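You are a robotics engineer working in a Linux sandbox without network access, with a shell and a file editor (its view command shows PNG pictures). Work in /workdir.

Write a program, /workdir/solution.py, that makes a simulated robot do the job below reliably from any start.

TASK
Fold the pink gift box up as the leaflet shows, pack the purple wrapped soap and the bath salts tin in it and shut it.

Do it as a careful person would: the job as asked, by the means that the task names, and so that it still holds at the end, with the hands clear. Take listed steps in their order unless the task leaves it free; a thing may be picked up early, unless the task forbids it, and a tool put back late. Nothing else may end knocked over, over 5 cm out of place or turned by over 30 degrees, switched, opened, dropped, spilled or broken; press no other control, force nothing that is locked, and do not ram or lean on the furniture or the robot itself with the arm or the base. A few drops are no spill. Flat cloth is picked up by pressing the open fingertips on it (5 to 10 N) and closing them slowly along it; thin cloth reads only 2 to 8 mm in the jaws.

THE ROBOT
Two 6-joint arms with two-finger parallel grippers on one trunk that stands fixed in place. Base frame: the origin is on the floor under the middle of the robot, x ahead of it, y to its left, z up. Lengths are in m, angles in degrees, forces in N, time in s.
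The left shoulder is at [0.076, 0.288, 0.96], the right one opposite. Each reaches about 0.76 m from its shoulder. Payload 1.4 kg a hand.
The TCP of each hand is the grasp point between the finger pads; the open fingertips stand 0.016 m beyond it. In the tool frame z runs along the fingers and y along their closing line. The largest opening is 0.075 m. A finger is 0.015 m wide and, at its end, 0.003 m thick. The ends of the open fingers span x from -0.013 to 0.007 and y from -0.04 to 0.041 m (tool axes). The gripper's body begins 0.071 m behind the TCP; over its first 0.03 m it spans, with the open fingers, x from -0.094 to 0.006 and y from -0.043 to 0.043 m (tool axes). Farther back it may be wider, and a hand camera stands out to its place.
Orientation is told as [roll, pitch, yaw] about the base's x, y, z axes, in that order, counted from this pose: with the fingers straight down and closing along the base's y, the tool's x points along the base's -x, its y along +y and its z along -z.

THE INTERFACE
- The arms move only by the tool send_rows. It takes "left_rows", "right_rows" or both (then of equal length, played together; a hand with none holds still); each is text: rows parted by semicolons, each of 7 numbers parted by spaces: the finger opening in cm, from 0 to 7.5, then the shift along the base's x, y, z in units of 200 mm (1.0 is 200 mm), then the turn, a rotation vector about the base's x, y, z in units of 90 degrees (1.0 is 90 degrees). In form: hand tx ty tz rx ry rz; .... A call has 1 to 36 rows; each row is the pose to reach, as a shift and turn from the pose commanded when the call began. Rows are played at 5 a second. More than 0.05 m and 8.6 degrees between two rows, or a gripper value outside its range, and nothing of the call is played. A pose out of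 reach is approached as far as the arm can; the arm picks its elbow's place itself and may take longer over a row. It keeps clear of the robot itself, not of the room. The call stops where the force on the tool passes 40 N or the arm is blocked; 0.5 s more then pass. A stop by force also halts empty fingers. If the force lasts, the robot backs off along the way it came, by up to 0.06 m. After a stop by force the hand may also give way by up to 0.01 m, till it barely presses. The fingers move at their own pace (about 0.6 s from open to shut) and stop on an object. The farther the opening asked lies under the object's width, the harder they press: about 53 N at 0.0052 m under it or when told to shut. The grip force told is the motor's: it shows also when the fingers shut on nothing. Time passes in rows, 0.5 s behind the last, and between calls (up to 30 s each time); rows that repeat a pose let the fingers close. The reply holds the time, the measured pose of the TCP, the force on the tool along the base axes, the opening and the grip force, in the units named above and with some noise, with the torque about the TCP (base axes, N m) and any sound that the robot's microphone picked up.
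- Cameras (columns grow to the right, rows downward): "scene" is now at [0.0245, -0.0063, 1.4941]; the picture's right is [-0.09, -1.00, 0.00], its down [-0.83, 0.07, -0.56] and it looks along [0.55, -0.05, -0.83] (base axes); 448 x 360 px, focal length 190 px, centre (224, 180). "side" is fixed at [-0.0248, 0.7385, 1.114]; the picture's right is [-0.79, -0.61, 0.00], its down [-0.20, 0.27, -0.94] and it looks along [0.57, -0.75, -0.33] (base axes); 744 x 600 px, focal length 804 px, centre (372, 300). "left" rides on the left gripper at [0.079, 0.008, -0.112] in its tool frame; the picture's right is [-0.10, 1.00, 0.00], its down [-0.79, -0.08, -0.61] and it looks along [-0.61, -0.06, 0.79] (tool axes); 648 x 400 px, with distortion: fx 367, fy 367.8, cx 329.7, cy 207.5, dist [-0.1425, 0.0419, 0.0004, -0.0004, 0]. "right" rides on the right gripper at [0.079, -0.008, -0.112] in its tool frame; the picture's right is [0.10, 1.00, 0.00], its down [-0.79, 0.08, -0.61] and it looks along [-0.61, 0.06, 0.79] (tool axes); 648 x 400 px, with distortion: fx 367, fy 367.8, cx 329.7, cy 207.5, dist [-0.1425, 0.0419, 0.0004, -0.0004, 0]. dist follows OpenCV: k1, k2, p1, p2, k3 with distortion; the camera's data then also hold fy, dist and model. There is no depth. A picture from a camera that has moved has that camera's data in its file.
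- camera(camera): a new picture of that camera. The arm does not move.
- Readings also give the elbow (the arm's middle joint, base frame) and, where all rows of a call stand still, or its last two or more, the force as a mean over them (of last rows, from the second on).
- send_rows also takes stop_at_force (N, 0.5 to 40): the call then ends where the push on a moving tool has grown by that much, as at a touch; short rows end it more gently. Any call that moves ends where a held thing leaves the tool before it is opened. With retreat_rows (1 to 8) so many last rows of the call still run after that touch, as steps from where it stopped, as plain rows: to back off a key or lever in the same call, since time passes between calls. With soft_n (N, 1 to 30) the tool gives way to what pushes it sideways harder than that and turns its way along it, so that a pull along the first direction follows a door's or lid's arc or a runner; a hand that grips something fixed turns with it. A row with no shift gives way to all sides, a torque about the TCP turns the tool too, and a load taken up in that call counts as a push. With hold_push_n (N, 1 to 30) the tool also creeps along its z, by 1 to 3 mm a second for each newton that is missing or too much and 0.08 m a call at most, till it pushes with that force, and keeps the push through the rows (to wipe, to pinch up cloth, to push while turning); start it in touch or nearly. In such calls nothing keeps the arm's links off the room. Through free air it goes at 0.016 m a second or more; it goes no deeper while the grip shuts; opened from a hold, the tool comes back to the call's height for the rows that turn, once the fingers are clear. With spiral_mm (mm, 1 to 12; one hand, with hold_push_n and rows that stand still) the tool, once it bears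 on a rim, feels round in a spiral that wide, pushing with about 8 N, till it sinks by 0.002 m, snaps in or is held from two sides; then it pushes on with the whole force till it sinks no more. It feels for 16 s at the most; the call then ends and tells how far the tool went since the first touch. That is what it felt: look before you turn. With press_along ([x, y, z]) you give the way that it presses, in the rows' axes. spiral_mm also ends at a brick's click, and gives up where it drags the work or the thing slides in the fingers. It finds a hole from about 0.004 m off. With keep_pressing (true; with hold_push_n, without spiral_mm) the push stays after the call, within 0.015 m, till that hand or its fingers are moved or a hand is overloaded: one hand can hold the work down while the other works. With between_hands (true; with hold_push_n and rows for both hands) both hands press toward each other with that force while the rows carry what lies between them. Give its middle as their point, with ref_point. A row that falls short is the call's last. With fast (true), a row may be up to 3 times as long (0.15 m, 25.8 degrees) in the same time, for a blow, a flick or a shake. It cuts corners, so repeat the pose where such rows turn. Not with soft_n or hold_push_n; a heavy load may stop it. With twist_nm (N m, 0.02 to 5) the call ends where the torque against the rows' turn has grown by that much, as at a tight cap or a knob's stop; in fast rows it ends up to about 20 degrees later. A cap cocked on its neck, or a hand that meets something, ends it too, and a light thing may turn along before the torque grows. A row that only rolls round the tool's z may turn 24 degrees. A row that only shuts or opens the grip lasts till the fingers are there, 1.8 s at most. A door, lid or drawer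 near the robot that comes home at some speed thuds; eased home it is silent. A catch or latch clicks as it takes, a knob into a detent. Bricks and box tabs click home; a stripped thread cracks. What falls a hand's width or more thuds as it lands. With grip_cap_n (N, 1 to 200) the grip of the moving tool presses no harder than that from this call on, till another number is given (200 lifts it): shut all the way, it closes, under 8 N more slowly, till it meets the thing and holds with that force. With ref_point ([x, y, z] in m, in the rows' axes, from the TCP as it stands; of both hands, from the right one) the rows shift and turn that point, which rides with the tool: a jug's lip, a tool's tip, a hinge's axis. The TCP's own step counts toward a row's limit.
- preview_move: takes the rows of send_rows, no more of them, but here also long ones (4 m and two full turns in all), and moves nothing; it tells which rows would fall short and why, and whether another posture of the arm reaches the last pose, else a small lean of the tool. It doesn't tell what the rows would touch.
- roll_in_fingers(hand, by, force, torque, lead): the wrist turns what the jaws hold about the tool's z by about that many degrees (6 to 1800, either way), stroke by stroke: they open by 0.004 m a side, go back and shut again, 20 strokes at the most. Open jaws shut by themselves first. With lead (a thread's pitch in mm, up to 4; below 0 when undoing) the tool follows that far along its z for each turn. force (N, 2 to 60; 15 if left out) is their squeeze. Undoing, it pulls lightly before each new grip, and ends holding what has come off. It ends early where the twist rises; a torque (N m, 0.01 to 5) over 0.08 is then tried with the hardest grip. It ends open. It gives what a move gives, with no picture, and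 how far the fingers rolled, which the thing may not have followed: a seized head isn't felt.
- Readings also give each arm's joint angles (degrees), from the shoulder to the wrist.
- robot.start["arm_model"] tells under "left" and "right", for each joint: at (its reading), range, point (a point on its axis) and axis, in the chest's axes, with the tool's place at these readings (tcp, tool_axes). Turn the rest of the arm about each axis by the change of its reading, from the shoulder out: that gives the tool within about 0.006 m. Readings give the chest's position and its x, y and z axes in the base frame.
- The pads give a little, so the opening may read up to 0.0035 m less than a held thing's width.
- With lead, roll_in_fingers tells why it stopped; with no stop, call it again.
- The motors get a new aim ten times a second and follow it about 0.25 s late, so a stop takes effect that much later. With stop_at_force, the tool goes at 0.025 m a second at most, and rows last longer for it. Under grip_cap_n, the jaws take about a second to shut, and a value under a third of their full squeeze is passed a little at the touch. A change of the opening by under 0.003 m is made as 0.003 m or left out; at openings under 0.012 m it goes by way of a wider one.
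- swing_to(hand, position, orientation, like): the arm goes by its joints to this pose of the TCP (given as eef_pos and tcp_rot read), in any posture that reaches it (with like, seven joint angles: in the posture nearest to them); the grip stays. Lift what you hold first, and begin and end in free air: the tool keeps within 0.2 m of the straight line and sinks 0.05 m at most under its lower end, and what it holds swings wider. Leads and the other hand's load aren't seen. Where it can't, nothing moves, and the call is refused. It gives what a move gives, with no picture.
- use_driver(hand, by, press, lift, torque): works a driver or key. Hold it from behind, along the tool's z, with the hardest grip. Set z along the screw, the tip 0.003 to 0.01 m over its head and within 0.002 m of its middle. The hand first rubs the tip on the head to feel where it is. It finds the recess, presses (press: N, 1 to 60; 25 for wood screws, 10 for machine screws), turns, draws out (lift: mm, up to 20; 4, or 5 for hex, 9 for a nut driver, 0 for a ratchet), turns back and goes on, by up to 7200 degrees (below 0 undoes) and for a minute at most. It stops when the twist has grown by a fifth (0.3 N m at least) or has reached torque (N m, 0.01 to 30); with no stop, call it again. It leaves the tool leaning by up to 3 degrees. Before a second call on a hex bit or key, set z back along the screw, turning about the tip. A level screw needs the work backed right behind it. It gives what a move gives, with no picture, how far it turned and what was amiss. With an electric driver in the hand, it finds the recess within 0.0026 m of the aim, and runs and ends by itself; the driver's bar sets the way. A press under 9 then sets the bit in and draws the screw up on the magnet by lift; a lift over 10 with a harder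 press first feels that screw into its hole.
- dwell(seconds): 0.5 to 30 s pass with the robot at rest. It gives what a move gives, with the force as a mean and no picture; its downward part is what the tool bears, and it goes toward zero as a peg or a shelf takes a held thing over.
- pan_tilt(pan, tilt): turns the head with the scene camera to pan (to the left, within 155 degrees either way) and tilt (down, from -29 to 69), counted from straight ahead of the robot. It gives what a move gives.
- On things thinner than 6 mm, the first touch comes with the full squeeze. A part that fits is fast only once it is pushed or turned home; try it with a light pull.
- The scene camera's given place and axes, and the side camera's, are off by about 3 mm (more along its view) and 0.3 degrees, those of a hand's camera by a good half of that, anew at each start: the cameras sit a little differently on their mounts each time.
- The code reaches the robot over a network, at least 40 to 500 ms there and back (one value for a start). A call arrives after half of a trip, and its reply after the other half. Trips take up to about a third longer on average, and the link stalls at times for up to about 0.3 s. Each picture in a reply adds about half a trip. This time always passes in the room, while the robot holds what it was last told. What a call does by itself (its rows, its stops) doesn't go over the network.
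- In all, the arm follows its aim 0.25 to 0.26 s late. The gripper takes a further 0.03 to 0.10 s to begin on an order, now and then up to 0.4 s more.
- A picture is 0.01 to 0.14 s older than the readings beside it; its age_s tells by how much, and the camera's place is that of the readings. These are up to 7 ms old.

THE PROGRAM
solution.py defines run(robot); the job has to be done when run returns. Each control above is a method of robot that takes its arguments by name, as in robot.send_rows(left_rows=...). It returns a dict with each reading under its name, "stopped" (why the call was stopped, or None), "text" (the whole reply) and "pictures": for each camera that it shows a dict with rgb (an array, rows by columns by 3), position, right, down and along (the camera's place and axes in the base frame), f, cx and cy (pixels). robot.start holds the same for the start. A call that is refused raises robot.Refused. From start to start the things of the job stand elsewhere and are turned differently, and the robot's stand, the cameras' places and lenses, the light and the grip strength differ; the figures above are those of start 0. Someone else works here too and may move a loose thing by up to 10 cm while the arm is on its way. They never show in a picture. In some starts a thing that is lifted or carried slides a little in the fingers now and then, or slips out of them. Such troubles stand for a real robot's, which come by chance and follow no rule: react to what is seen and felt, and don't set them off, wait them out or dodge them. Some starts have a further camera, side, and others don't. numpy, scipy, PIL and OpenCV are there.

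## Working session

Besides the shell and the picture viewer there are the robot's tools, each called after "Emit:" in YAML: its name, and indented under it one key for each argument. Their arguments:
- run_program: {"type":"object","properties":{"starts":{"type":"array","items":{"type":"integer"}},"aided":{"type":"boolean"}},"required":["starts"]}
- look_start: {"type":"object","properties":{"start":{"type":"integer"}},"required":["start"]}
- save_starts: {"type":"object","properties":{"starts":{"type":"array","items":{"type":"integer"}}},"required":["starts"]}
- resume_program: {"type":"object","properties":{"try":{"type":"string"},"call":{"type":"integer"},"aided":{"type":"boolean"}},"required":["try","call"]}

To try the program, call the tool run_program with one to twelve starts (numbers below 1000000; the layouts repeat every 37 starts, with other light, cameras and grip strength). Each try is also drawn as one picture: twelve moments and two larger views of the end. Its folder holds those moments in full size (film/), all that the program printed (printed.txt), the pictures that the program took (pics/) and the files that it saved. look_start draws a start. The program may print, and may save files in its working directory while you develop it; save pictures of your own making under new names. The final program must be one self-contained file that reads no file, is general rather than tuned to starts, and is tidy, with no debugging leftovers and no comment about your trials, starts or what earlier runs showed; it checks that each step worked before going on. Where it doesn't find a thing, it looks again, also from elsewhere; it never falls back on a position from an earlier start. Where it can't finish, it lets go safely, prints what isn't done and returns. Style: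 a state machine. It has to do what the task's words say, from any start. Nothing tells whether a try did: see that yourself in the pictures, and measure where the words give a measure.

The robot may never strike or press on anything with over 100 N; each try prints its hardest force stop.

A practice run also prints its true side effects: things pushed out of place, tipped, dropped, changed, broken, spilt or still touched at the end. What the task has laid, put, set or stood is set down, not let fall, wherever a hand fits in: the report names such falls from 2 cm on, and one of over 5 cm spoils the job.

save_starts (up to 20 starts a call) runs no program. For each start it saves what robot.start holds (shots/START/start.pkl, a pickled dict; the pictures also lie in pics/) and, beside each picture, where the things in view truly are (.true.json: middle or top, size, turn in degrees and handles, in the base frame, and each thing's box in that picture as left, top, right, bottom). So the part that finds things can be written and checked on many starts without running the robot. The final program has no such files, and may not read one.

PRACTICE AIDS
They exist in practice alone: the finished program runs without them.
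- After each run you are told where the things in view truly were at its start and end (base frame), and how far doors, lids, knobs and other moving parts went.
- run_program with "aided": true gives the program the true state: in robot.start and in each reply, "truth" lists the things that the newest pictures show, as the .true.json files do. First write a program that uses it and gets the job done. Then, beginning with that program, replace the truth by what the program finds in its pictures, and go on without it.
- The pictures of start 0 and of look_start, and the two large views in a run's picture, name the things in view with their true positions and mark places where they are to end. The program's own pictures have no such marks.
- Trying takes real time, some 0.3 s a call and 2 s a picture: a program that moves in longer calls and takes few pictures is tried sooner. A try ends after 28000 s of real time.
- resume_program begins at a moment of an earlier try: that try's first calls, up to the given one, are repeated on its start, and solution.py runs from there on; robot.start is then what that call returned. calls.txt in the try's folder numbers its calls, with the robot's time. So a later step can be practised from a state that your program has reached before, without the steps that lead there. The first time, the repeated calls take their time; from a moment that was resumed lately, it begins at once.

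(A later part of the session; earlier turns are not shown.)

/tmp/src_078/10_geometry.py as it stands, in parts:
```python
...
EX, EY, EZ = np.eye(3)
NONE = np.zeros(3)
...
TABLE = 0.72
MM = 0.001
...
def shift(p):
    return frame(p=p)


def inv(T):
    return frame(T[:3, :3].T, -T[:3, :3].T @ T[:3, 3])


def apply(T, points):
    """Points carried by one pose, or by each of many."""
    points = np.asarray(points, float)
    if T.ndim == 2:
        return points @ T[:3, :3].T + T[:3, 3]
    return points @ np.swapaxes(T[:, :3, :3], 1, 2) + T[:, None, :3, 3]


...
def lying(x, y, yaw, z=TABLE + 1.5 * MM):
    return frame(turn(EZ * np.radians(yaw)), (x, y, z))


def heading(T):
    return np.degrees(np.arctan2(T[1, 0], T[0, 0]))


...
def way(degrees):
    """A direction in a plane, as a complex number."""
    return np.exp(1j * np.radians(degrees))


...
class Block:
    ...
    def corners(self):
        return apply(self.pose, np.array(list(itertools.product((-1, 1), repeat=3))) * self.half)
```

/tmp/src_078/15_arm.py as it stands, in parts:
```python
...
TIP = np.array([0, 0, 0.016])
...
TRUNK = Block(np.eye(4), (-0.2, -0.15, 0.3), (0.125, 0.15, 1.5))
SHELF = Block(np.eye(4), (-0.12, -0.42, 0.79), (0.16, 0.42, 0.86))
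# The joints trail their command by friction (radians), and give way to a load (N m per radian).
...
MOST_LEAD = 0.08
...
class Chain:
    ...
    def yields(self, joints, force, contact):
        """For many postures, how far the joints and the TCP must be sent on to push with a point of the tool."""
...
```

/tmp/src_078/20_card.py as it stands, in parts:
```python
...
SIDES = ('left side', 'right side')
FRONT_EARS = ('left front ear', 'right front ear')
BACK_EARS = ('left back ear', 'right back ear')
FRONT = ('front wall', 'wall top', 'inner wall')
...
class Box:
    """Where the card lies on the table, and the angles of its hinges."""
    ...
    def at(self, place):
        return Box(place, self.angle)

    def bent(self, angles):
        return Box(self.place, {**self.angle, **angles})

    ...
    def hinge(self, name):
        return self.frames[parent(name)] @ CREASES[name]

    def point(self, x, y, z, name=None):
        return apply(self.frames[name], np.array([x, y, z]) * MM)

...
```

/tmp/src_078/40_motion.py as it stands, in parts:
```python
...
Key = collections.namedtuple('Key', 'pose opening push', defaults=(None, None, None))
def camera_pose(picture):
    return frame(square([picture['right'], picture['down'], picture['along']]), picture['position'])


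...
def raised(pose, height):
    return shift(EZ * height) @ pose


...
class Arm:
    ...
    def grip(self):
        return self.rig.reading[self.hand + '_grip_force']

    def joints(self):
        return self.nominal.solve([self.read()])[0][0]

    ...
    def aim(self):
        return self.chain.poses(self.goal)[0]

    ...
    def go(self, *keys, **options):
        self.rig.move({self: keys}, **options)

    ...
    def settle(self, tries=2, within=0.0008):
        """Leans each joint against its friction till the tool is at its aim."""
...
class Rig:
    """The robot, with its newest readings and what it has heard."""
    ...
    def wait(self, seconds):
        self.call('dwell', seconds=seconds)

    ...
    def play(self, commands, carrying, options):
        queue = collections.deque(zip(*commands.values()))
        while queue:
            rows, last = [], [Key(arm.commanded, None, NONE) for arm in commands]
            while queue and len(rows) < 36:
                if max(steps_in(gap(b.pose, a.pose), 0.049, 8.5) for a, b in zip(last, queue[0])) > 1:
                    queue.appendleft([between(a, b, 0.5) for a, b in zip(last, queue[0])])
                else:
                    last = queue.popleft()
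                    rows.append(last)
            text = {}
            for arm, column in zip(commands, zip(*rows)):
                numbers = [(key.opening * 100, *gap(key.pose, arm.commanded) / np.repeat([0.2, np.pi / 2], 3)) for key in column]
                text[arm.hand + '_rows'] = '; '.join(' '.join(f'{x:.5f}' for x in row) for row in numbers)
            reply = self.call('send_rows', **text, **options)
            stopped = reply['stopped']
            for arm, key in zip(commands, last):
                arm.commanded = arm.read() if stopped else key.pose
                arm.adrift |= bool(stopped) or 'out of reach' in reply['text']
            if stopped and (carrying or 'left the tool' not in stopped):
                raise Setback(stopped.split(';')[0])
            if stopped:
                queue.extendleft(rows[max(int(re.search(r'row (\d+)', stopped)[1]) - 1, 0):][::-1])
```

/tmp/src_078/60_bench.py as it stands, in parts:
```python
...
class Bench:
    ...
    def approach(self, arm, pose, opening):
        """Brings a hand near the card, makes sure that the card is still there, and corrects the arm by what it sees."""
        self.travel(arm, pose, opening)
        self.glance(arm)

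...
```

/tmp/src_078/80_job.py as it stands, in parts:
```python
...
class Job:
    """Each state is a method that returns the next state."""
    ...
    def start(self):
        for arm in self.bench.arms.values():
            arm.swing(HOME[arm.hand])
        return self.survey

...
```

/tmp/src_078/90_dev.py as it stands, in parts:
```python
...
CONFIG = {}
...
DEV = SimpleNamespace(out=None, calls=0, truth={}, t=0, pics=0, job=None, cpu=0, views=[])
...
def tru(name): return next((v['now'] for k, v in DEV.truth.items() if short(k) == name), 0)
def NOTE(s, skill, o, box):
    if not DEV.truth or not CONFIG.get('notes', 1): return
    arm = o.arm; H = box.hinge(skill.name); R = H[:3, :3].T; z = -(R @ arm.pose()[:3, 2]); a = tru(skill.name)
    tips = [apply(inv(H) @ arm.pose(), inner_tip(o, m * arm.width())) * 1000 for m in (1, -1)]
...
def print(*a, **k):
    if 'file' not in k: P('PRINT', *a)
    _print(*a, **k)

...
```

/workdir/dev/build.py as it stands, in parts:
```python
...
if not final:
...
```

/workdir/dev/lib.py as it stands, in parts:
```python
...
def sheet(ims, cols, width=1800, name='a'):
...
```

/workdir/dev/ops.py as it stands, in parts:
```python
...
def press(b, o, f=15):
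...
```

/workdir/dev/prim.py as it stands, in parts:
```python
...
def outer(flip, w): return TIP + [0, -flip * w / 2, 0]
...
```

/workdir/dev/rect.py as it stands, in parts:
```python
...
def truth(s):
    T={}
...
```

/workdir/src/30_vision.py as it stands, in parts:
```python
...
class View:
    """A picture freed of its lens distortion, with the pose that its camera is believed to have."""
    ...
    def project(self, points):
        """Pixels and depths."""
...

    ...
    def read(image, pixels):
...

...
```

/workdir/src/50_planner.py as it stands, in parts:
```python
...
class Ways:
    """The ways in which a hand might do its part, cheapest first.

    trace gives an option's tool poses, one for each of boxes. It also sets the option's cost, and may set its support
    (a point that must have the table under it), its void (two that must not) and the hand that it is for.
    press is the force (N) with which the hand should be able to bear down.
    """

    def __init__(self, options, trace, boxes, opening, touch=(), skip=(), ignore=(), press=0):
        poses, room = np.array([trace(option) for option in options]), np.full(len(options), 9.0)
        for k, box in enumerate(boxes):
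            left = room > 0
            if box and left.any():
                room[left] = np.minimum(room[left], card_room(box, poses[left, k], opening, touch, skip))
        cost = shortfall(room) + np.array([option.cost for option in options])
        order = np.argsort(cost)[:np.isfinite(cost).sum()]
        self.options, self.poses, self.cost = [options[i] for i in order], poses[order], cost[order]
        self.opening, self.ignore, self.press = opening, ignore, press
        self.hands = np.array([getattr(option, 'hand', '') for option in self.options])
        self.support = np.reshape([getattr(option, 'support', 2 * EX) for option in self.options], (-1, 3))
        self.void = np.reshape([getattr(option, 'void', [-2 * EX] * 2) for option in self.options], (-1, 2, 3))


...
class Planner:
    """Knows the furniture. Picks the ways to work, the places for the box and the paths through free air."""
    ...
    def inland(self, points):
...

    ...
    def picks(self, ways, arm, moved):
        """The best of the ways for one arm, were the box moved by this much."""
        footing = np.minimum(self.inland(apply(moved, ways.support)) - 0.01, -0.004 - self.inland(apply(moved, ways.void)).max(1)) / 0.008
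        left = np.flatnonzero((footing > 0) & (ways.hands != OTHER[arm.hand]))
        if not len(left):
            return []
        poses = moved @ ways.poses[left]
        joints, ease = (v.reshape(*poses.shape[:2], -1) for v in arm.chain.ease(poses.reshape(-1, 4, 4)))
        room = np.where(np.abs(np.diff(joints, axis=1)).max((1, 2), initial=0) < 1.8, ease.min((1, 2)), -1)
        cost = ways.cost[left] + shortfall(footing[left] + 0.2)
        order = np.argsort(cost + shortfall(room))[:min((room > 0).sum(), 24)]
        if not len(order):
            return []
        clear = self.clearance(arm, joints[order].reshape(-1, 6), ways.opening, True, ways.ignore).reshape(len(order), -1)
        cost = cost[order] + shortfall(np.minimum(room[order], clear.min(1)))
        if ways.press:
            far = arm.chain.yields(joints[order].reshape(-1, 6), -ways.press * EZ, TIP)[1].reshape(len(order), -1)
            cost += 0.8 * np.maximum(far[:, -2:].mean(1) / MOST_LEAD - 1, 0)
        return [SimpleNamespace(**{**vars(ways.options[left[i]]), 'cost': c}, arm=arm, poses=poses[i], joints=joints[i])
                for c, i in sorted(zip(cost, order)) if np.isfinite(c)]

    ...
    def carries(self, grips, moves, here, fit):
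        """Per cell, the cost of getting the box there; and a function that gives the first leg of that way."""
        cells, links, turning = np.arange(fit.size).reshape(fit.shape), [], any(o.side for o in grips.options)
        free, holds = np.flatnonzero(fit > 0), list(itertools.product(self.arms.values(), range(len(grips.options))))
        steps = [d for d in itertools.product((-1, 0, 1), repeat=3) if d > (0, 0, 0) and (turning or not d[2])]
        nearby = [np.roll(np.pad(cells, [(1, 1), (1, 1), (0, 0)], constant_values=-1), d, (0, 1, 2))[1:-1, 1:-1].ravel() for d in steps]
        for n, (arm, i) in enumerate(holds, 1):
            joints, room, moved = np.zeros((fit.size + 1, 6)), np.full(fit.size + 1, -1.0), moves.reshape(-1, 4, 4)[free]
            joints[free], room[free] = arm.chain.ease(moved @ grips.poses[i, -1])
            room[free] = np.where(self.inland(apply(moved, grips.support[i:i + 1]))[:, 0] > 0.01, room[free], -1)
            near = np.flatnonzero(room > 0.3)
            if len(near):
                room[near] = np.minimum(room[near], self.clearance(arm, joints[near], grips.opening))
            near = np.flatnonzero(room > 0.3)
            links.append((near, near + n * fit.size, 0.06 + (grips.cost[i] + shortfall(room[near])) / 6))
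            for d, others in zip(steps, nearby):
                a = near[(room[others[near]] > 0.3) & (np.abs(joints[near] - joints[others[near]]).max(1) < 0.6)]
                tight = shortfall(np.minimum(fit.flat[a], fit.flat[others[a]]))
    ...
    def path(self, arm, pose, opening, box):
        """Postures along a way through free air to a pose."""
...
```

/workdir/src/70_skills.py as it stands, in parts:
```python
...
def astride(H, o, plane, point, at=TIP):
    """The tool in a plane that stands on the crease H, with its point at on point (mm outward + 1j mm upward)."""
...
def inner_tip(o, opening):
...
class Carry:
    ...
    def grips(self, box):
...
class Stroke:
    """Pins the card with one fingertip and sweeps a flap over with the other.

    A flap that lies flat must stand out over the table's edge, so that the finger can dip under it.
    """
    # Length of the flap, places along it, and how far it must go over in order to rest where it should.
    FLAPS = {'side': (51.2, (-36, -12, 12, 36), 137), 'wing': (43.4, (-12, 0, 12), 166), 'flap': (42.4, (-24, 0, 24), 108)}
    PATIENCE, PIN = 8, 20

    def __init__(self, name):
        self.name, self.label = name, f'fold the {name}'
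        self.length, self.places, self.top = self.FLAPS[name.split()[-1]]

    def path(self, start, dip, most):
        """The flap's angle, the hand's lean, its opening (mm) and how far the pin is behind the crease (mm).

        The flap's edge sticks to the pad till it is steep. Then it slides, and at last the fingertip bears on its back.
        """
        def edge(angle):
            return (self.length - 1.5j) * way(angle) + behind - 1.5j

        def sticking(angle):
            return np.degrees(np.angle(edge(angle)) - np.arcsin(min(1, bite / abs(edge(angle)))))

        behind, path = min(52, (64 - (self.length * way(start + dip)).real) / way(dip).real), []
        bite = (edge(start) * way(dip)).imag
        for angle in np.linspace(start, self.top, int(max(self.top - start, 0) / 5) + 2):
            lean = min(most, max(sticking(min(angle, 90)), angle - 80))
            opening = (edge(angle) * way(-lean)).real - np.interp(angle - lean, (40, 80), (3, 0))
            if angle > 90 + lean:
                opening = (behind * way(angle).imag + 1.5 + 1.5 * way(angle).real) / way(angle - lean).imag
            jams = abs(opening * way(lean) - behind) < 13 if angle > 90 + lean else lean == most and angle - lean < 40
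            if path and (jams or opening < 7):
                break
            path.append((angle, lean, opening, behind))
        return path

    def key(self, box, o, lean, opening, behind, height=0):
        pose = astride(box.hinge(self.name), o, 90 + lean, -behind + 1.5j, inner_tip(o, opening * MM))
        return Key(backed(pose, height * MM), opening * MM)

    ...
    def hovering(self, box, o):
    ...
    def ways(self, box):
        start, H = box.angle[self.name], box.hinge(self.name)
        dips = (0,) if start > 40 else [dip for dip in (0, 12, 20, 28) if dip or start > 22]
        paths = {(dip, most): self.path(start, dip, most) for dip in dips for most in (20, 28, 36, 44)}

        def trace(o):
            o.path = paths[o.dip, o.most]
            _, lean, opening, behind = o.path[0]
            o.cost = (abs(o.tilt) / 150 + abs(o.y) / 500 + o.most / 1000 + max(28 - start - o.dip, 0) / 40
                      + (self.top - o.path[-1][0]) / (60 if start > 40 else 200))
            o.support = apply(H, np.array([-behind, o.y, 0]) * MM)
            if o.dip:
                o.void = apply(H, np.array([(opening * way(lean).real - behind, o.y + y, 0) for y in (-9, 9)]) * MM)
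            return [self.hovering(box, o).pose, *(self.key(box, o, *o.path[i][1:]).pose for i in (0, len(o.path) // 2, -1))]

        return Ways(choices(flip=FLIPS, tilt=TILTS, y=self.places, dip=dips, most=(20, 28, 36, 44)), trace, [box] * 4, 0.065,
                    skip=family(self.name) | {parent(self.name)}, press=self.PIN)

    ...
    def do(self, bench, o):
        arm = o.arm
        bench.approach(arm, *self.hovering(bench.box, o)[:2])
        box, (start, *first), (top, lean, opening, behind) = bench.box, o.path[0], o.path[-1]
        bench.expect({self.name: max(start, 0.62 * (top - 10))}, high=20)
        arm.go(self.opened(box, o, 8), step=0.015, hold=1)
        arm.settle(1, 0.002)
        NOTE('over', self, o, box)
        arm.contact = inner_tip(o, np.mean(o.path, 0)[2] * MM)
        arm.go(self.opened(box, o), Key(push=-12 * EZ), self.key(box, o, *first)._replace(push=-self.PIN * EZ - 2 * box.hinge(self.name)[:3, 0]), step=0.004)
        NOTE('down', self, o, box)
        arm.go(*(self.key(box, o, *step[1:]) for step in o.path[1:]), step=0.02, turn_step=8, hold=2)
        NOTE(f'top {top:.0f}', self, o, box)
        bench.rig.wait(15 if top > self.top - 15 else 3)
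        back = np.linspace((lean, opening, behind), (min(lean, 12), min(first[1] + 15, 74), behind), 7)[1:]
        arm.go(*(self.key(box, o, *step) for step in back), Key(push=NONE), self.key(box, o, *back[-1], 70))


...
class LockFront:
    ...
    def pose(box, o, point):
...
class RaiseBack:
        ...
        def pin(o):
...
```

```bash
cd /workdir; cat > /tmp/q.py <<'E'
exec(open('/workdir/dev/lib.py').read())
ims=[]
for K,c in ((24,'scene'),(8,'side'),(20,'scene'),(2,'side')):
    st=pickle.load(open(f'shots/{K}/start.pkl','rb'))
    if c not in st['pictures']: c='left'
    p=st['pictures'][c]; v=View(p,camera_pose(p)); z=744/v.size[0]
    im=cv2.resize(v.rgb[...,::-1],None,fx=z,fy=z)
    for B in (SHELF,):
        C=B.corners()
        for i in range(8):
            for j in range(i):
                if bin(i^j).count('1')==1:
                    P,d=v.project(np.linspace(C[i],C[j],80))
                    for u in P[d>0.05]: cv2.circle(im,tuple(int(x) for x in u*z),1,(0,0,255),-1)
    ims.append(cv2.resize(im,(744,600)))
sheet(ims,2,1488)
E
python3 /tmp/q.py
```

```text
(no output)
```

View /workdir/view/a.png

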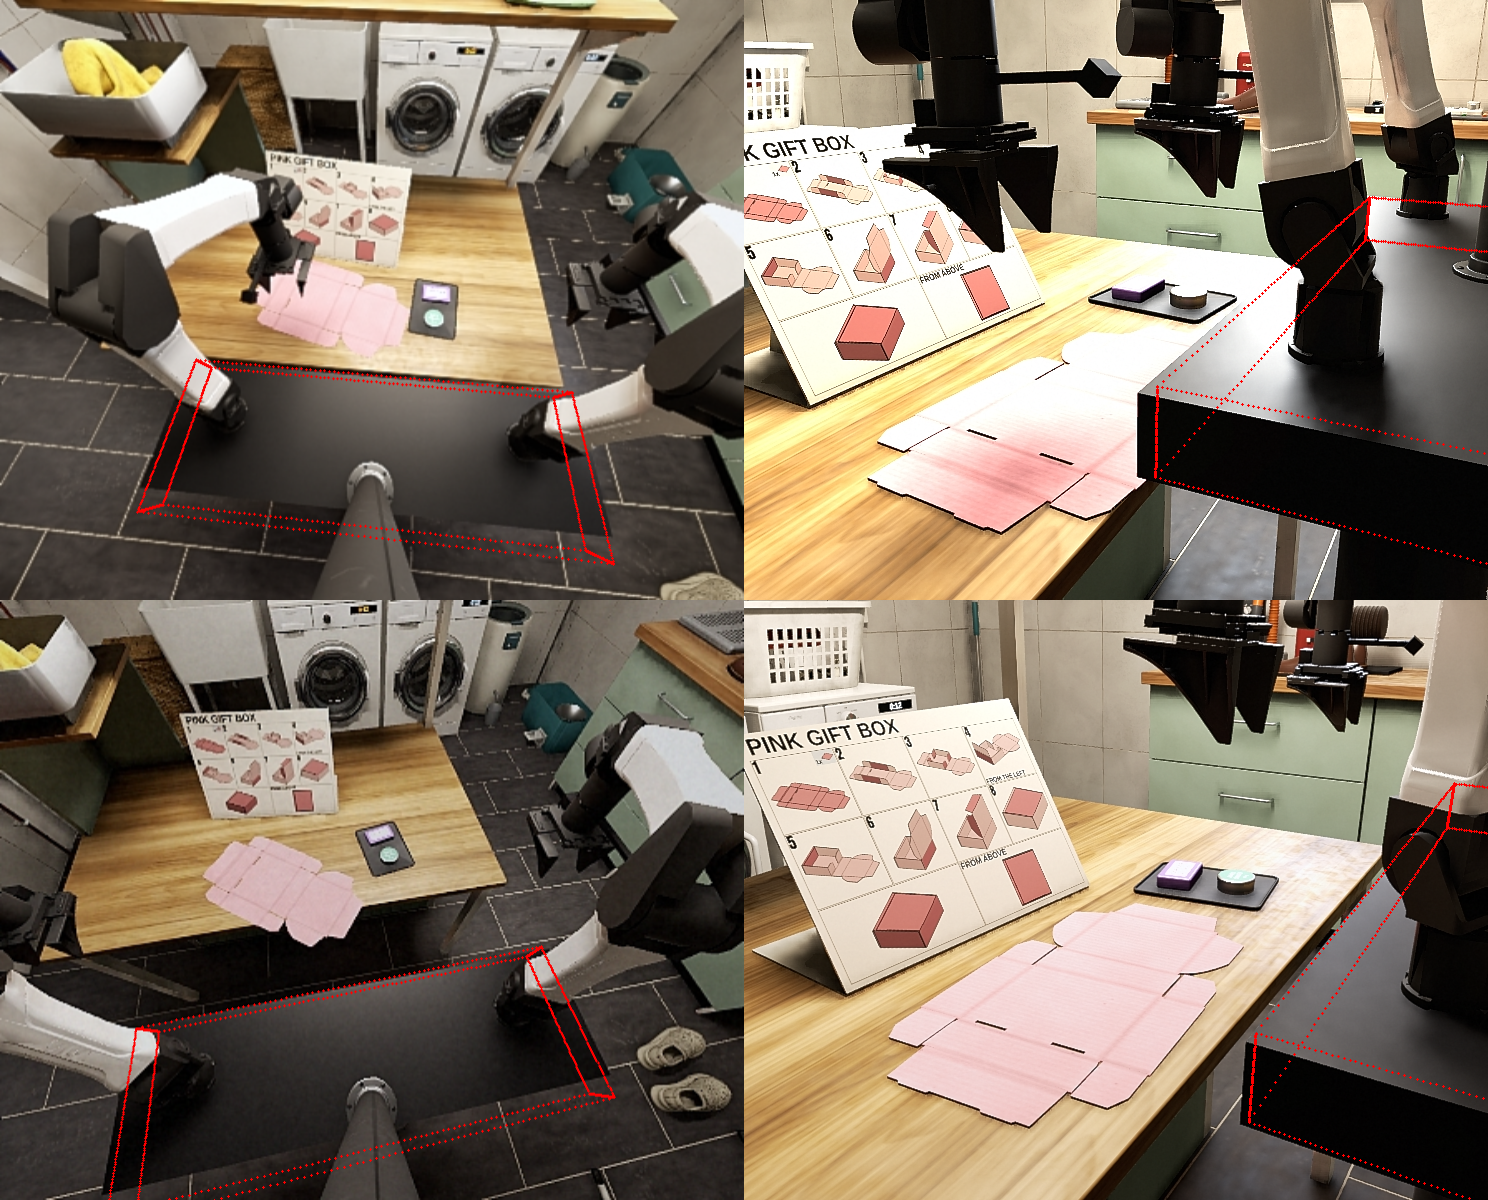

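```bash
cd /workdir; python3 - <<'E'
p='src/70_skills.py'; s=open(p).read()
s=s.replace('''    A flap that lies flat must stand out over the table's edge, so that the finger can dip under it.
''','''    A flap that lies flat had best stand out over the table's edge, so that the finger can dip under it.
    On the table it can only be pinched by its thin edge, which takes several tries.
''')
s=s.replace("PATIENCE, PIN = 8, 20","PATIENCE, PINCH = 14, 4.5")
s=s.replace("- np.interp(angle - lean, (40, 80), (3, 0))","- np.interp(angle - lean, (12, 60), (3 + 0.15 * (angle - start), 0))")
s=s.replace('''        dips = (0,) if start > 40 else [dip for dip in (0, 12, 20, 28) if dip or start > 22]
''','''        dips = (0,) if start > 40 else (0 if start > 22 else self.PINCH, 12, 20, 28)
''')
s=s.replace('''max(28 - start - o.dip, 0) / 40
''','''np.interp(start + o.dip, (5, 12, 28), (1.2, 0.4, 0))
''')
s=s.replace('''            o.support = apply(H, np.array([-behind, o.y, 0]) * MM)
            if o.dip:
                o.void = apply(H, np.array([(opening * way(lean).real - behind, o.y + y, 0) for y in (-9, 9)]) * MM)
''','''            pin, outer = (apply(H, np.array([(x - behind, o.y + y, 0) for y in (-7, 7)]) * MM) for x in (0, opening * way(lean).real))
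            o.support = [pin.mean(0), outer.mean(0) + 0.005 * H[:3, 0]] if o.dip == self.PINCH else pin
            if o.dip > self.PINCH:
                o.void = outer
''')
s=s.replace("press=self.PIN)","press=self.pin(box))")
s=s.replace('''    def key(self, box, o, lean, opening, behind, height=0):''','''    def pin(self, box):
        return -21 * EZ - 3.5 * box.hinge(self.name)[:3, 0]

    def key(self, box, o, lean, opening, behind, height=0):''')
s=s.replace("_replace(push=-self.PIN * EZ - 2 * box.hinge(self.name)[:3, 0])","_replace(push=self.pin(box))")
s=s.replace("arm.contact = inner_tip(o, np.mean(o.path, 0)[2] * MM)","arm.contact = inner_tip(o, first[1] * MM)")
s=s.replace("        arm.go(*(self.key(box, o, *step[1:]) for step in o.path[1:])","        arm.contact = inner_tip(o, np.mean(o.path, 0)[2] * MM)\n        arm.go(*(self.key(box, o, *step[1:]) for step in o.path[1:])")
open(p,'w').write(s)
p='src/50_planner.py'; s=open(p).read()
s=s.replace('''    (a point that must have the table under it), its void (two that must not) and the hand that it is for.
    press is the force (N) with which the hand should be able to bear down.''','''    (one or two points that must have the table under them), its void (two that must not) and the hand that it is for.
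    press is a force (N) that the hand should be able to exert.''')
s=s.replace("ignore=(), press=0)","ignore=(), press=NONE)")
s=s.replace('''        self.support = np.reshape([getattr(option, 'support', 2 * EX) for option in self.options], (-1, 3))
        self.void = np.reshape([getattr(option, 'void', [-2 * EX] * 2) for option in self.options], (-1, 2, 3))
''','''        self.support, self.void = (np.reshape([np.broadcast_to(getattr(option, name, anywhere), (2, 3)) for option in self.options], (-1, 2, 3))
                                   for name, anywhere in (('support', 2 * EX), ('void', -2 * EX)))
''')
s=s.replace("self.inland(apply(moved, ways.support)) - 0.01, -0.004 - self.inland(apply(moved, ways.void)).max(1)) / 0.008","self.inland(apply(moved, ways.support)) - 0.008, -0.004 - self.inland(apply(moved, ways.void))).min(1) / 0.008")
s=s.replace('''        if ways.press:
            far = arm.chain.yields(joints[order].reshape(-1, 6), -ways.press * EZ, TIP)[1].reshape(len(order), -1)
            cost += 0.8 * np.maximum(far[:, -2:].mean(1) / MOST_LEAD - 1, 0)
''','''        if ways.press.any():
            far = arm.chain.yields(joints[order].reshape(-1, 6), moved[:3, :3] @ ways.press, TIP)[1].reshape(len(order), -1)
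            cost += 0.6 * np.maximum(far[:, 1:].mean(1) / MOST_LEAD - 0.7, 0)
''')
s=s.replace("self.inland(apply(moved, grips.support[i:i + 1]))[:, 0] > 0.01","self.inland(apply(moved, grips.support[i])).min(1) > 0.01")
open(p,'w').write(s)
p='src/15_arm.py'; s=open(p).read()
s=s.replace("(-0.12, -0.42, 0.79), (0.16, 0.42, 0.86)","(-0.12, -0.42, 0.79), (0.168, 0.42, 0.86)")
open(p,'w').write(s)
E
cat > dev/f1.py <<'E'
exec(open('/workdir/dev/lib.py').read())
LAY = pickle.load(open('/workdir/dev/layouts.pkl', 'rb'))
class R: start = pickle.load(open('shots/2/start.pkl','rb'))
rig=Rig(R)
name=sys.argv[1]
box=Box(lying(0,0,180)).bent({'left side':80} if 'side' in name else {'base':50,**dict.fromkeys(SIDES+FRONT+FRONT_EARS+BACK_EARS,90)})
ways=Stroke(name).ways(box); H=box.hinge(name); out=heading(H)
over=copy.copy(ways); keep=np.array([o.dip>5 for o in ways.options])
for k in ('poses','cost','hands','support','void'): setattr(over,k,getattr(ways,k)[keep])
over.options=[o for o in ways.options if o.dip>5]
for e in (0.21,0.26,0.31,0.36,0.41):
    pl=Planner(rig,lying(e,0,0,TABLE),lying(e+0.38,0,0,TABLE),lying(3,0,0,TABLE))
    row=[]
    for sk in (-60,-45,-30,-15,0,15,30,45,60):
        best=(9,)
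        for y in (0.0,0.1,0.2,0.3,0.4):
            for d in np.arange(-0.02,0.051,0.01):
                mv=lying(e+d,y,180+sk,0)@inv(lying(*H[:2,3],out,0))
                p=pl.picks(over,rig.arms['left'],mv)
                if p and p[0].cost<best[0]: best=(p[0].cost,y,d,p[0].dip,p[0].most,p[0].tilt,p[0].path[-1][0])
        row.append('-' if len(best)==1 else '%d: %.2f y%.1f d%.2f dip%d m%d t%d top%d'%(sk,*best))
    print(e,' | '.join(row))
E
export OMP_NUM_THREADS=1 OPENBLAS_NUM_THREADS=1; time python3 dev/f1.py 'right side'; python3 dev/f1.py 'right wing'
```

```text
0.21 -60: 1.87 y0.4 d0.00 dip12 m20 t-30 top39 | -45: 1.53 y0.4 d-0.02 dip28 m20 t-15 top107 | -30: 2.52 y0.2 d0.01 dip12 m20 t-30 top39 | -15: 1.56 y0.4 d-0.01 dip28 m20 t-30 top107 | 0: 1.86 y0.4 d0.04 dip12 m20 t-15 top39 | 15: 1.91 y0.4 d0.04 dip12 m20 t-15 top39 | 30: 2.52 y0.4 d0.01 dip12 m20 t30 top39 | 45: 2.54 y0.4 d0.03 dip12 m20 t30 top39 | 60: 2.43 y0.1 d0.00 dip12 m20 t30 top39
0.26 -60: 1.19 y0.4 d0.02 dip20 m28 t-15 top117 | -45: 0.82 y0.4 d-0.01 dip20 m28 t-15 top117 | -30: 1.10 y0.2 d0.03 dip12 m28 t-15 top48 | -15: 0.82 y0.4 d0.03 dip20 m28 t-15 top117 | 0: 0.68 y0.4 d0.03 dip20 m28 t-15 top117 | 15: 0.94 y0.2 d0.03 dip12 m44 t0 top68 | 30: 1.08 y0.4 d0.04 dip20 m28 t15 top117 | 45: 1.27 y0.4 d0.04 dip12 m36 t0 top58 | 60: 1.61 y0.1 d0.00 dip12 m36 t15 top58
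0.31 -60: 0.81 y0.4 d0.04 dip20 m36 t0 top122 | -45: 0.43 y0.4 d0.02 dip20 m28 t0 top117 | -30: 0.40 y0.2 d0.00 dip28 m20 t-15 top107 | -15: 0.31 y0.4 d0.02 dip28 m28 t0 top117 | 0: 0.30 y0.4 d0.01 dip28 m28 t0 top117 | 15: 0.32 y0.2 d0.02 dip28 m28 t0 top117 | 30: 0.40 y0.4 d0.00 dip28 m20 t15 top107 | 45: 0.43 y0.2 d0.02 dip20 m28 t0 top117 | 60: 0.81 y0.2 d0.04 dip20 m36 t0 top122
0.36 -60: 0.76 y0.4 d0.04 dip20 m28 t0 top117 | -45: 0.21 y0.4 d0.00 dip28 m28 t0 top117 | -30: 0.20 y0.4 d0.00 dip28 m28 t0 top117 | -15: 0.22 y0.4 d0.01 dip28 m20 t0 top107 | 0: 0.24 y0.4 d0.01 dip28 m20 t0 top107 | 15: 0.22 y0.2 d0.01 dip28 m20 t0 top107 | 30: 0.22 y0.2 d0.01 dip28 m28 t0 top117 | 45: 0.22 y0.3 d0.00 dip28 m28 t0 top117 | 60: 0.76 y0.2 d0.04 dip20 m28 t0 top117
0.41 -60: 0.82 y0.4 d0.04 dip20 m28 t0 top117 | -45: 0.25 y0.3 d0.00 dip28 m20 t0 top107 | -30: 0.23 y0.4 d0.00 dip28 m20 t0 top107 | -15: 0.24 y0.4 d0.01 dip28 m20 t0 top107 | 0: 0.28 y0.4 d0.01 dip28 m20 t0 top107 | 15: 0.24 y0.2 d0.01 dip28 m20 t0 top107 | 30: 0.23 y0.3 d0.00 dip28 m20 t0 top107 | 45: 0.25 y0.3 d0.00 dip28 m20 t0 top107 | 60: 0.82 y0.2 d0.04 dip20 m28 t0 top117
0.21 - | - | - | - | - | 15: 2.73 y0.4 d0.03 dip12 m20 t30 top48 | 30: 2.55 y0.4 d0.03 dip12 m20 t30 top48 | - | -
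0.26 - | - | -30: 1.58 y0.4 d0.02 dip12 m36 t0 top68 | -15: 1.01 y0.4 d0.02 dip12 m36 t0 top68 | 0: 0.80 y0.2 d0.02 dip12 m44 t0 top161 | 15: 0.80 y0.2 d0.02 dip12 m44 t0 top161 | 30: 1.19 y0.4 d0.02 dip12 m28 t15 top58 | 45: 1.41 y0.1 d0.02 dip12 m36 t15 top68 | -
0.31 -60: 0.99 y0.4 d-0.01 dip28 m28 t0 top166 | -45: 0.60 y0.4 d0.01 dip20 m28 t0 top117 | -30: 0.46 y0.4 d0.01 dip28 m28 t0 top166 | -15: 0.22 y0.4 d0.01 dip28 m28 t0 top166 | 0: 0.45 y0.2 d0.01 dip20 m36 t0 top166 | 15: 0.28 y0.2 d0.01 dip28 m28 t0 top166 | 30: 0.37 y0.4 d0.00 dip28 m28 t15 top166 | 45: 0.41 y0.2 d0.01 dip20 m36 t0 top166 | 60: 1.05 y0.3 d-0.01 dip28 m28 t0 top166
0.36 -60: 0.67 y0.4 d-0.01 dip28 m28 t0 top166 | -45: 0.11 y0.4 d0.01 dip28 m28 t0 top166 | -30: 0.12 y0.4 d0.00 dip28 m28 t0 top166 | -15: 0.13 y0.4 d0.00 dip28 m28 t0 top166 | 0: 0.18 y0.2 d0.00 dip28 m28 t0 top166 | 15: 0.12 y0.2 d0.00 dip28 m28 t0 top166 | 30: 0.11 y0.2 d0.00 dip28 m28 t0 top166 | 45: 0.10 y0.2 d0.00 dip28 m28 t0 top166 | 60: 0.62 y0.3 d-0.01 dip28 m28 t0 top166
0.41 -60: 0.71 y0.4 d-0.01 dip28 m28 t0 top166 | -45: 0.17 y0.4 d0.01 dip28 m28 t0 top166 | -30: 0.20 y0.4 d0.00 dip28 m28 t0 top166 | -15: 0.25 y0.3 d-0.01 dip28 m28 t0 top166 | 0: 0.27 y0.3 d0.00 dip28 m28 t0 top166 | 15: 0.23 y0.3 d-0.01 dip28 m28 t0 top166 | 30: 0.18 y0.2 d0.00 dip28 m28 t0 top166 | 45: 0.15 y0.2 d0.00 dip28 m28 t0 top166 | 60: 0.66 y0.2 d-0.01 dip28 m28 t0 top166
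real	0m17.097s
user	0m16.520s
sys	0m0.152s
```

```bash
cd /workdir; python3 - <<'E'
p='src/40_motion.py'; s=open(p).read()
s=s.replace("for a, b in zip(last, queue[0])) > 1:","for a, b in zip(last, queue[0])) > (3 if options.get('fast') else 1):")
open(p,'w').write(s)
E
cat > dev/x5.py <<'E'

def experiment(self):
    bench = self.bench; arm = bench.arms['left']
    for name, flip, trials in CONFIG['trials']:
        sk = Stroke(name); o = SimpleNamespace(flip=flip, tilt=0, y=0, dip=4.5, most=30, arm=arm, path=sk.path(0, 4.5, 30))
        bench.approach(arm, *sk.hovering(bench.box, o)[:2])
        for t in trials:
            t = SimpleNamespace(**{**dict(behind=13, squeeze=3, lean=8, fast=True, pin=21, inward=3.5, dip=4.5, tilt=0, close=0, rate=25), **t})
            o.tilt = t.tilt
            d = np.array(DEV.truth['pink gift box']['centre']) - bench.box.point(0, 0, 0)
            box = bench.box.at(shift(d * [1, 1, 0]) @ bench.box.place); H = box.hinge(name)
            span = sk.length + t.behind; wide = min(74.5, span + 14)
            arm.go(sk.key(box, o, -t.dip, wide, t.behind + (wide - span) * 0.4, 8)._replace(push=NONE), step=0.015, hold=1)
            arm.settle(1, 0.002)
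            arm.contact = inner_tip(o, span * MM)
            arm.go(sk.key(box, o, -t.dip, wide, t.behind + (wide - span) * 0.4), Key(push=-12 * EZ),
                   sk.key(box, o, -t.dip, span - t.squeeze, t.behind)._replace(push=-t.pin * EZ - t.inward * H[:3, 0]), step=0.004, hold=2)
            P(name, {k: v for k, v in vars(t).items()}); NOTE('down', sk, o, box)
            arm.go(sk.key(box, o, t.lean, span - t.squeeze - t.close, t.behind), turn_step=t.rate, **(dict(fast=True) if t.rate > 8.5 else {}))
            NOTE('up', sk, o, box); a = []
            for _ in range(5): bench.rig.wait(0.5); a.append((round(DEV.t, 1), round(tru(name), 1), arm.grip()))
            P('     ', a)
            arm.go(sk.key(box, o, 0, wide, t.behind), Key(push=NONE), sk.key(box, o, 0, wide, t.behind + 4, 15))
        arm.go(raised(arm.aim(), 0.05))
Job.choose = experiment
E
python3 dev/build.py state=067:28 moves=0 extra=x5 "trials=[('right side',-1,[{},dict(rate=3),dict(behind=6),dict(behind=20),dict(squeeze=1),dict(squeeze=6),dict(dip=3),dict(dip=6),dict(inward=0),dict(pin=12,inward=2),dict(pin=30,inward=5),dict(tilt=15),dict(tilt=-15)])]"
```

```text
2326 lines
```

Emit:
resume_program:
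  try: "067_start2"
  call: 28
  aided: true

```text
start 2: the program ran to its end; ended at 273 s after 129 calls; force stops 0; side effects: none; picture: runs/079_start2/film.png
truly, at the start (base frame, m): pink gift box middle [0.426, 0.262, 0.721], turned -176.0 degrees; purple wrapped soap middle [0.491, -0.143, 0.734], turned -78.0 degrees; pink gift box inside top [0.426, 0.261, 0.723], turned -176.0 degrees; bath salts tin middle [0.406, -0.155, 0.734], turned -82.0 degrees; pink gift box right back ear middle [0.326, 0.159, 0.721], turned to 0.0 degrees (shut 90.0, open 0.0); pink gift box right side middle [0.319, 0.256, 0.721], turned to -0.0 degrees (shut 90.0, open 0.0); pink gift box right lid wing middle [0.342, 0.064, 0.721], turned to 0.0 degrees (shut 90.0, open 0.0); pink gift box back wall middle [0.432, 0.165, 0.721], turned to -0.0 degrees (shut 90.0, open 0.0); pink gift box right front ear middle [0.313, 0.353, 0.721], turned to -0.0 degrees (shut 90.0, open 0.0); pink gift box lid middle [0.438, 0.073, 0.721], turned to 0.0 degrees (shut 90.0, open 0.0); pink gift box front wall middle [0.42, 0.359, 0.721], turned to -0.0 degrees (shut 90.0, open 0.0); pink gift box wall top middle [0.418, 0.388, 0.721], turned to -0.0 degrees (shut 90.0, open 0.0); pink gift box lid flap middle [0.444, -0.014, 0.721], turned to 0.0 degrees (shut 90.0, open 0.0); pink gift box left back ear middle [0.539, 0.173, 0.721], turned to 0.0 degrees (shut 90.0, open 0.0); pink gift box inner wall middle [0.416, 0.417, 0.721], turned to -0.0 degrees (shut 90.0, open 0.0); pink gift box left side middle [0.533, 0.269, 0.721], turned to -0.0 degrees (shut 90.0, open 0.0)
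truly, at the end (base frame, m): pink gift box middle [0.42, 0.264, 0.722], turned -174.0 degrees; purple wrapped soap middle [0.491, -0.143, 0.734], turned -78.0 degrees; pink gift box inside top [0.42, 0.262, 0.723], turned -174.0 degrees; bath salts tin middle [0.406, -0.155, 0.734], turned -82.0 degrees; pink gift box right side middle [0.314, 0.253, 0.722], turned to 0.1 degrees (shut 90.0, open 0.0); pink gift box right front ear middle [0.303, 0.35, 0.722], turned to 0.0 degrees (shut 90.0, open 0.0); pink gift box right back ear middle [0.324, 0.157, 0.722], turned to 0.1 degrees (shut 90.0, open 0.0); pink gift box front wall middle [0.41, 0.361, 0.722], turned to 0.0 degrees (shut 90.0, open 0.0); pink gift box back wall middle [0.43, 0.167, 0.722], turned to 0.0 degrees (shut 90.0, open 0.0); pink gift box wall top middle [0.407, 0.389, 0.722], turned to -0.0 degrees (shut 90.0, open 0.0); pink gift box inner wall middle [0.404, 0.418, 0.722], turned to -0.0 degrees (shut 90.0, open 0.0); pink gift box right lid wing middle [0.345, 0.063, 0.722], turned to 0.0 degrees (shut 90.0, open 0.0); pink gift box left side middle [0.527, 0.275, 0.722], turned to 0.0 degrees (shut 90.0, open 0.0); pink gift box left front ear middle [0.516, 0.372, 0.722], turned to 0.0 degrees (shut 90.0, open 0.0); pink gift box lid middle [0.44, 0.076, 0.722], turned to -0.0 degrees (shut 90.0, open 0.0); pink gift box left back ear middle [0.537, 0.179, 0.722], turned to 0.0 degrees (shut 90.0, open 0.0)
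truly, parts that move: pink gift box right back ear turns from 90 (shut) to 0 (open) degrees: 0 at the start, 0 to 0.1 on the way, 0.1 at the end; pink gift box right side turns from 90 (shut) to 0 (open) degrees: -0 at the start, -0 to 1.1 on the way, 0.1 at the end; pink gift box right lid wing turns from 90 (shut) to 0 (open) degrees: 0 at the start, 0 to 0 on the way, 0 at the end; pink gift box back wall turns from 90 (shut) to 0 (open) degrees: -0 at the start, -0 to -0 on the way, 0 at the end; pink gift box right front ear turns from 90 (shut) to 0 (open) degrees: -0 at the start, -0 to -0 on the way, 0 at the end; pink gift box lid turns from 90 (shut) to 0 (open) degrees: 0 at the start, 0 to 0 on the way, -0 at the end; pink gift box front wall turns from 90 (shut) to 0 (open) degrees: -0 at the start, -0 to -0 on the way, 0 at the end; pink gift box wall top turns from 90 (shut) to 0 (open) degrees: -0 at the start, -0 to -0 on the way, -0 at the end
```

```bash
cd /workdir; d=$(ls -d runs/* | tail -1); echo $d; sed -e "s/'behind': 13, //; s/'squeeze': 3, //; s/'lean': 8, //; s/'fast': True, //; s/'pin': 21, //; s/'inward': 3.5, //; s/'dip': 4.5, //; s/'tilt': 0, //; s/'close': 0, //; s/^\[[^]]*\]//" $d/out.txt | cut -c1-150
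```

```text
runs/079_start2
   glance n 55/68 share 0.81 score 4972 missed [] view [ 0.1 -1.3  0.5 -0.1  0.  -0.1] box 0,1
 right side {'rate': 25}
    down    a=  0.0 lean  -2.5 w 61.2 g 0.0 pin -5,-1,-2 out 57,-1,-4 card 1,0,0 F 3,0,22 cmd 38
    up      a=  0.0 lean   9.2 w 61.0 g 0.1 pin -6,-2,-2 out 54,-2,8 card 1,0,0 F 5,0,21 cmd 30
       [(87.6, 0.0, 0.1), (88.8, 0.0, 0.1), (89.9, 0.0, 0.1), (91.1, 0.0, 0.0), (92.2, 0.0, 0.0)]
 right side {'rate': 3}
    down    a=  0.0 lean  -2.3 w 61.2 g 0.1 pin -3,-1,-2 out 58,-2,-4 card 1,-1,0 F 5,-1,24 cmd 36
    up      a=  0.0 lean   9.9 w 61.0 g 0.0 pin -4,-1,-2 out 56,-1,9 card 1,-1,0 F 5,0,21 cmd 31
       [(103.2, 0.0, 0.0), (104.3, 0.0, 0.1), (105.5, 0.0, 0.1), (106.7, 0.0, 0.0), (107.8, 0.0, 0.1)]
 right side {'behind': 6, 'rate': 25}
    down    a=  0.0 lean  -2.2 w 54.2 g 0.0 pin 4,-2,-2 out 58,-2,-4 card 1,0,1 F 5,-1,24 cmd 34
    up      a=  0.0 lean   9.4 w 54.0 g 0.0 pin 3,-3,-2 out 56,-3,7 card 1,0,1 F 4,-1,22 cmd 30
       [(117.2, 0.0, 0.1), (118.3, 0.0, 0.1), (119.5, 0.0, 0.1), (120.7, 0.0, 0.2), (121.8, 0.0, 0.1)]
 right side {'behind': 20, 'rate': 25}
    down    a=  0.0 lean  -2.4 w 67.5 g 0.0 pin -14,0,-2 out 53,0,-4 card 0,0,1 F 0,-1,23 cmd 41
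    up      a=  0.0 lean   8.7 w 67.3 g 0.1 pin -16,-2,-2 out 51,-1,9 card 0,0,0 F 4,0,21 cmd 30
       [(132.5, 0.0, 0.0), (133.6, 0.0, 0.0), (134.8, 0.0, 0.0), (135.9, 0.0, 0.0), (137.1, 0.0, 0.1)]
 right side {'squeeze': 1, 'rate': 25}
    down    a=  0.0 lean  -2.4 w 62.5 g 0.2 pin -3,-3,-2 out 59,-2,-4 card 1,0,0 F 6,-1,23 cmd 36
    up      a=  0.0 lean   9.4 w 62.2 g 0.1 pin -4,-3,-2 out 58,-2,9 card 1,0,0 F 5,-1,22 cmd 30
       [(146.4, 0.0, 0.0), (147.5, 0.0, 0.1), (148.7, 0.0, 0.0), (149.8, 0.0, 0.0), (151.0, 0.0, 0.0)]
 right side {'squeeze': 6, 'rate': 25}
    down    a=  0.1 lean  -2.1 w 57.8 g 0.0 pin -2,-1,-2 out 56,-1,-4 card 2,0,0 F 6,-1,24 cmd 36
    up      a=  0.1 lean   9.8 w 57.3 g 0.0 pin -2,-1,-2 out 54,-1,8 card 2,0,0 F 4,-1,22 cmd 31
       [(161.1, 0.1, 0.1), (162.3, 0.1, 0.0), (163.4, 0.1, 0.0), (164.6, 0.1, 0.0), (165.8, 0.1, 0.0)]
 right side {'dip': 3, 'rate': 25}
    down    a=  1.1 lean  -1.7 w 61.5 g 1.9 pin -8,-3,-2 out 53,-3,-4 card 3,0,0 F 5,-1,22 cmd 36
    up      a=  0.0 lean   8.8 w 60.5 g 0.0 pin -9,-4,-2 out 51,-3,7 card 3,0,0 F 4,0,19 cmd 28
       [(175.1, 0.0, 0.1), (176.2, 0.0, 0.0), (177.4, 0.0, 0.0), (178.6, 0.0, 0.1), (179.7, 0.0, 0.1)]
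 right side {'dip': 6, 'rate': 25}
    down    a=  0.0 lean  -2.7 w 61.0 g 0.1 pin -1,-2,-2 out 60,-2,-5 card 0,0,0 F 2,-2,27 cmd 38
    up      a=  0.0 lean  10.0 w 60.5 g 0.1 pin -2,-3,-2 out 57,-2,9 card 0,0,0 F 4,-3,24 cmd 30
       [(189.2, 0.0, 0.1), (190.3, 0.0, 0.0), (191.5, 0.0, 0.1), (192.7, 0.0, 0.1), (193.8, 0.0, 0.1)]
 right side {'inward': 0, 'rate': 25}
    down    a=  0.0 lean  -1.1 w 61.2 g 0.1 pin 2,-1,-4 out 63,-1,-5 card 2,-1,0 F 2,-1,23 cmd 59
    up      a=  0.0 lean  10.3 w 61.0 g 0.0 pin -1,-1,-2 out 59,-1,9 card 2,-1,0 F 1,-1,22 cmd 37
       [(204.0, 0.0, 0.1), (205.2, 0.0, 0.1), (206.3, 0.0, 0.0), (207.5, 0.0, 0.1), (208.7, 0.0, 0.1)]
 right side {'pin': 12, 'inward': 2, 'rate': 25}
    down    a=  0.0 lean  -2.1 w 61.5 g 0.0 pin -2,-2,-2 out 59,-2,-4 card 0,0,0 F 5,-1,16 cmd 19
    up      a=  0.0 lean  10.0 w 61.2 g 0.1 pin -3,-2,-1 out 58,-2,9 card 0,0,0 F 4,-1,14 cmd 19
       [(217.3, 0.0, 0.0), (218.5, 0.0, 0.1), (219.7, 0.0, 0.0), (220.8, 0.0, 0.2), (222.0, 0.0, 0.0)]
 right side {'pin': 30, 'inward': 5, 'rate': 25}
    down    a=  0.0 lean  -1.8 w 60.7 g 0.1 pin -1,-2,-5 out 60,-2,-6 card 0,0,0 F 5,0,29 cmd 50
    up      a=  0.0 lean   9.3 w 60.0 g 0.0 pin -4,-2,-3 out 55,-2,7 card 0,0,0 F 5,-1,30 cmd 41
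       [(232.2, 0.0, 0.1), (233.3, 0.0, 0.1), (234.5, 0.0, 0.0), (235.7, 0.0, 0.0), (236.8, 0.0, 0.1)]
 right side {'tilt': 15, 'rate': 25}
    down    a=  0.0 lean  -2.2 w 60.5 g 0.0 pin -5,1,-1 out 55,0,-3 card 0,0,0 F 4,0,24 cmd 31
    up      a=  0.0 lean   9.1 w 60.2 g 0.1 pin -6,1,-1 out 53,1,9 card 0,0,0 F 6,-1,22 cmd 26
       [(248.0, 0.0, 0.2), (249.1, 0.0, 0.0), (250.3, 0.0, 0.0), (251.4, 0.0, 0.1), (252.6, 0.0, 0.1)]
 right side {'tilt': -15, 'rate': 25}
    down    a=  0.1 lean  -2.2 w 61.0 g 0.2 pin -6,-3,-1 out 55,-2,-3 card 1,0,0 F 4,-2,25 cmd 43
    up      a=  0.1 lean   9.0 w 60.2 g 0.1 pin -7,-3,-1 out 52,-2,8 card 1,0,0 F 5,-2,22 cmd 44
       [(264.1, 0.1, 0.1), (265.2, 0.1, 0.1), (266.4, 0.1, 0.1), (267.6, 0.1, 0.1), (268.7, 0.1, 0.0)]
 END 420,264,722 yaw -174.0 tilt 0  {} setbacks 0
```

```bash
cd /workdir; cat > dev/x5.py <<'E'

def experiment(self):
    bench = self.bench; arm = bench.arms['left']
    for name, flip, trials in CONFIG['trials']:
        sk = Stroke(name); o = SimpleNamespace(flip=flip, tilt=0, y=0, dip=4.5, most=30, arm=arm, path=sk.path(0, 4.5, 30))
        bench.approach(arm, *sk.hovering(bench.box, o)[:2])
        for t0 in trials:
            t = SimpleNamespace(**{**dict(behind=13, squeeze=3.2, lean=8, pin=21, inward=3, share=0.25, tilt=0, close=0, rate=25, n=4), **t0})
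            o.tilt = t.tilt; tb = DEV.truth['pink gift box']
            box = bench.box.at(lying(*tb['centre'][:2], tb['yaw'])); H = box.hinge(name); out = H[:3, 0]
            span = sk.length + t.behind
            def hook(x, h=0, lean=-6.5): return Key(astride(H, o, 90 + lean, sk.length + x + (h - 1.5) * 1j, inner_tip(o, -span * MM)), span * MM)
            arm.go(hook(7, 8)._replace(push=NONE), step=0.015, hold=1)
            arm.contact = inner_tip(o, -span * MM)
            arm.settle(1, 0.002)
            arm.go(hook(7)._replace(push=-4 * EZ), hook(-3)._replace(push=-4 * EZ - 2 * out), step=0.004)
            P(name, t0); NOTE('drag', sk, o, box)
            x = apply(inv(H) @ arm.pose(), arm.contact)[0] / MM - sk.length
            arm.contact = inner_tip(o, (1 - 2 * t.share) * span * MM)
            arm.go(hook(x, 0, -2.7)._replace(push=-t.pin * EZ - t.inward * out))
            NOTE('down', sk, o, box)
            arm.go(sk.key(box, o, -2.7, span - t.squeeze, t.behind - x), hold=2)
            NOTE('squeeze', sk, o, box)
            arm.contact = inner_tip(o, span * MM)
            arm.go(sk.key(box, o, t.lean, span - t.squeeze - t.close, t.behind - x), turn_step=t.rate, **(dict(fast=True) if t.rate > 8.5 else {}))
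            NOTE('up', sk, o, box); a = []
            for _ in range(t.n): bench.rig.wait(0.5); a.append((round(tru(name), 1), arm.grip()))
            P('     ', a)
            arm.go(sk.key(box, o, 0, 74, t.behind), Key(push=NONE), sk.key(box, o, 0, 74, t.behind + 4, 15))
        arm.go(raised(arm.aim(), 0.05))
Job.choose = experiment
E
python3 dev/build.py state=067:28 moves=0 extra=x5 "trials=[('right side',-1,[{},dict(rate=3),dict(behind=6),dict(behind=19),dict(squeeze=6.5),dict(share=0.1),dict(inward=0),dict(pin=12,inward=2),dict(tilt=15),dict(tilt=-15)])]"
```

```text
2332 lines
```

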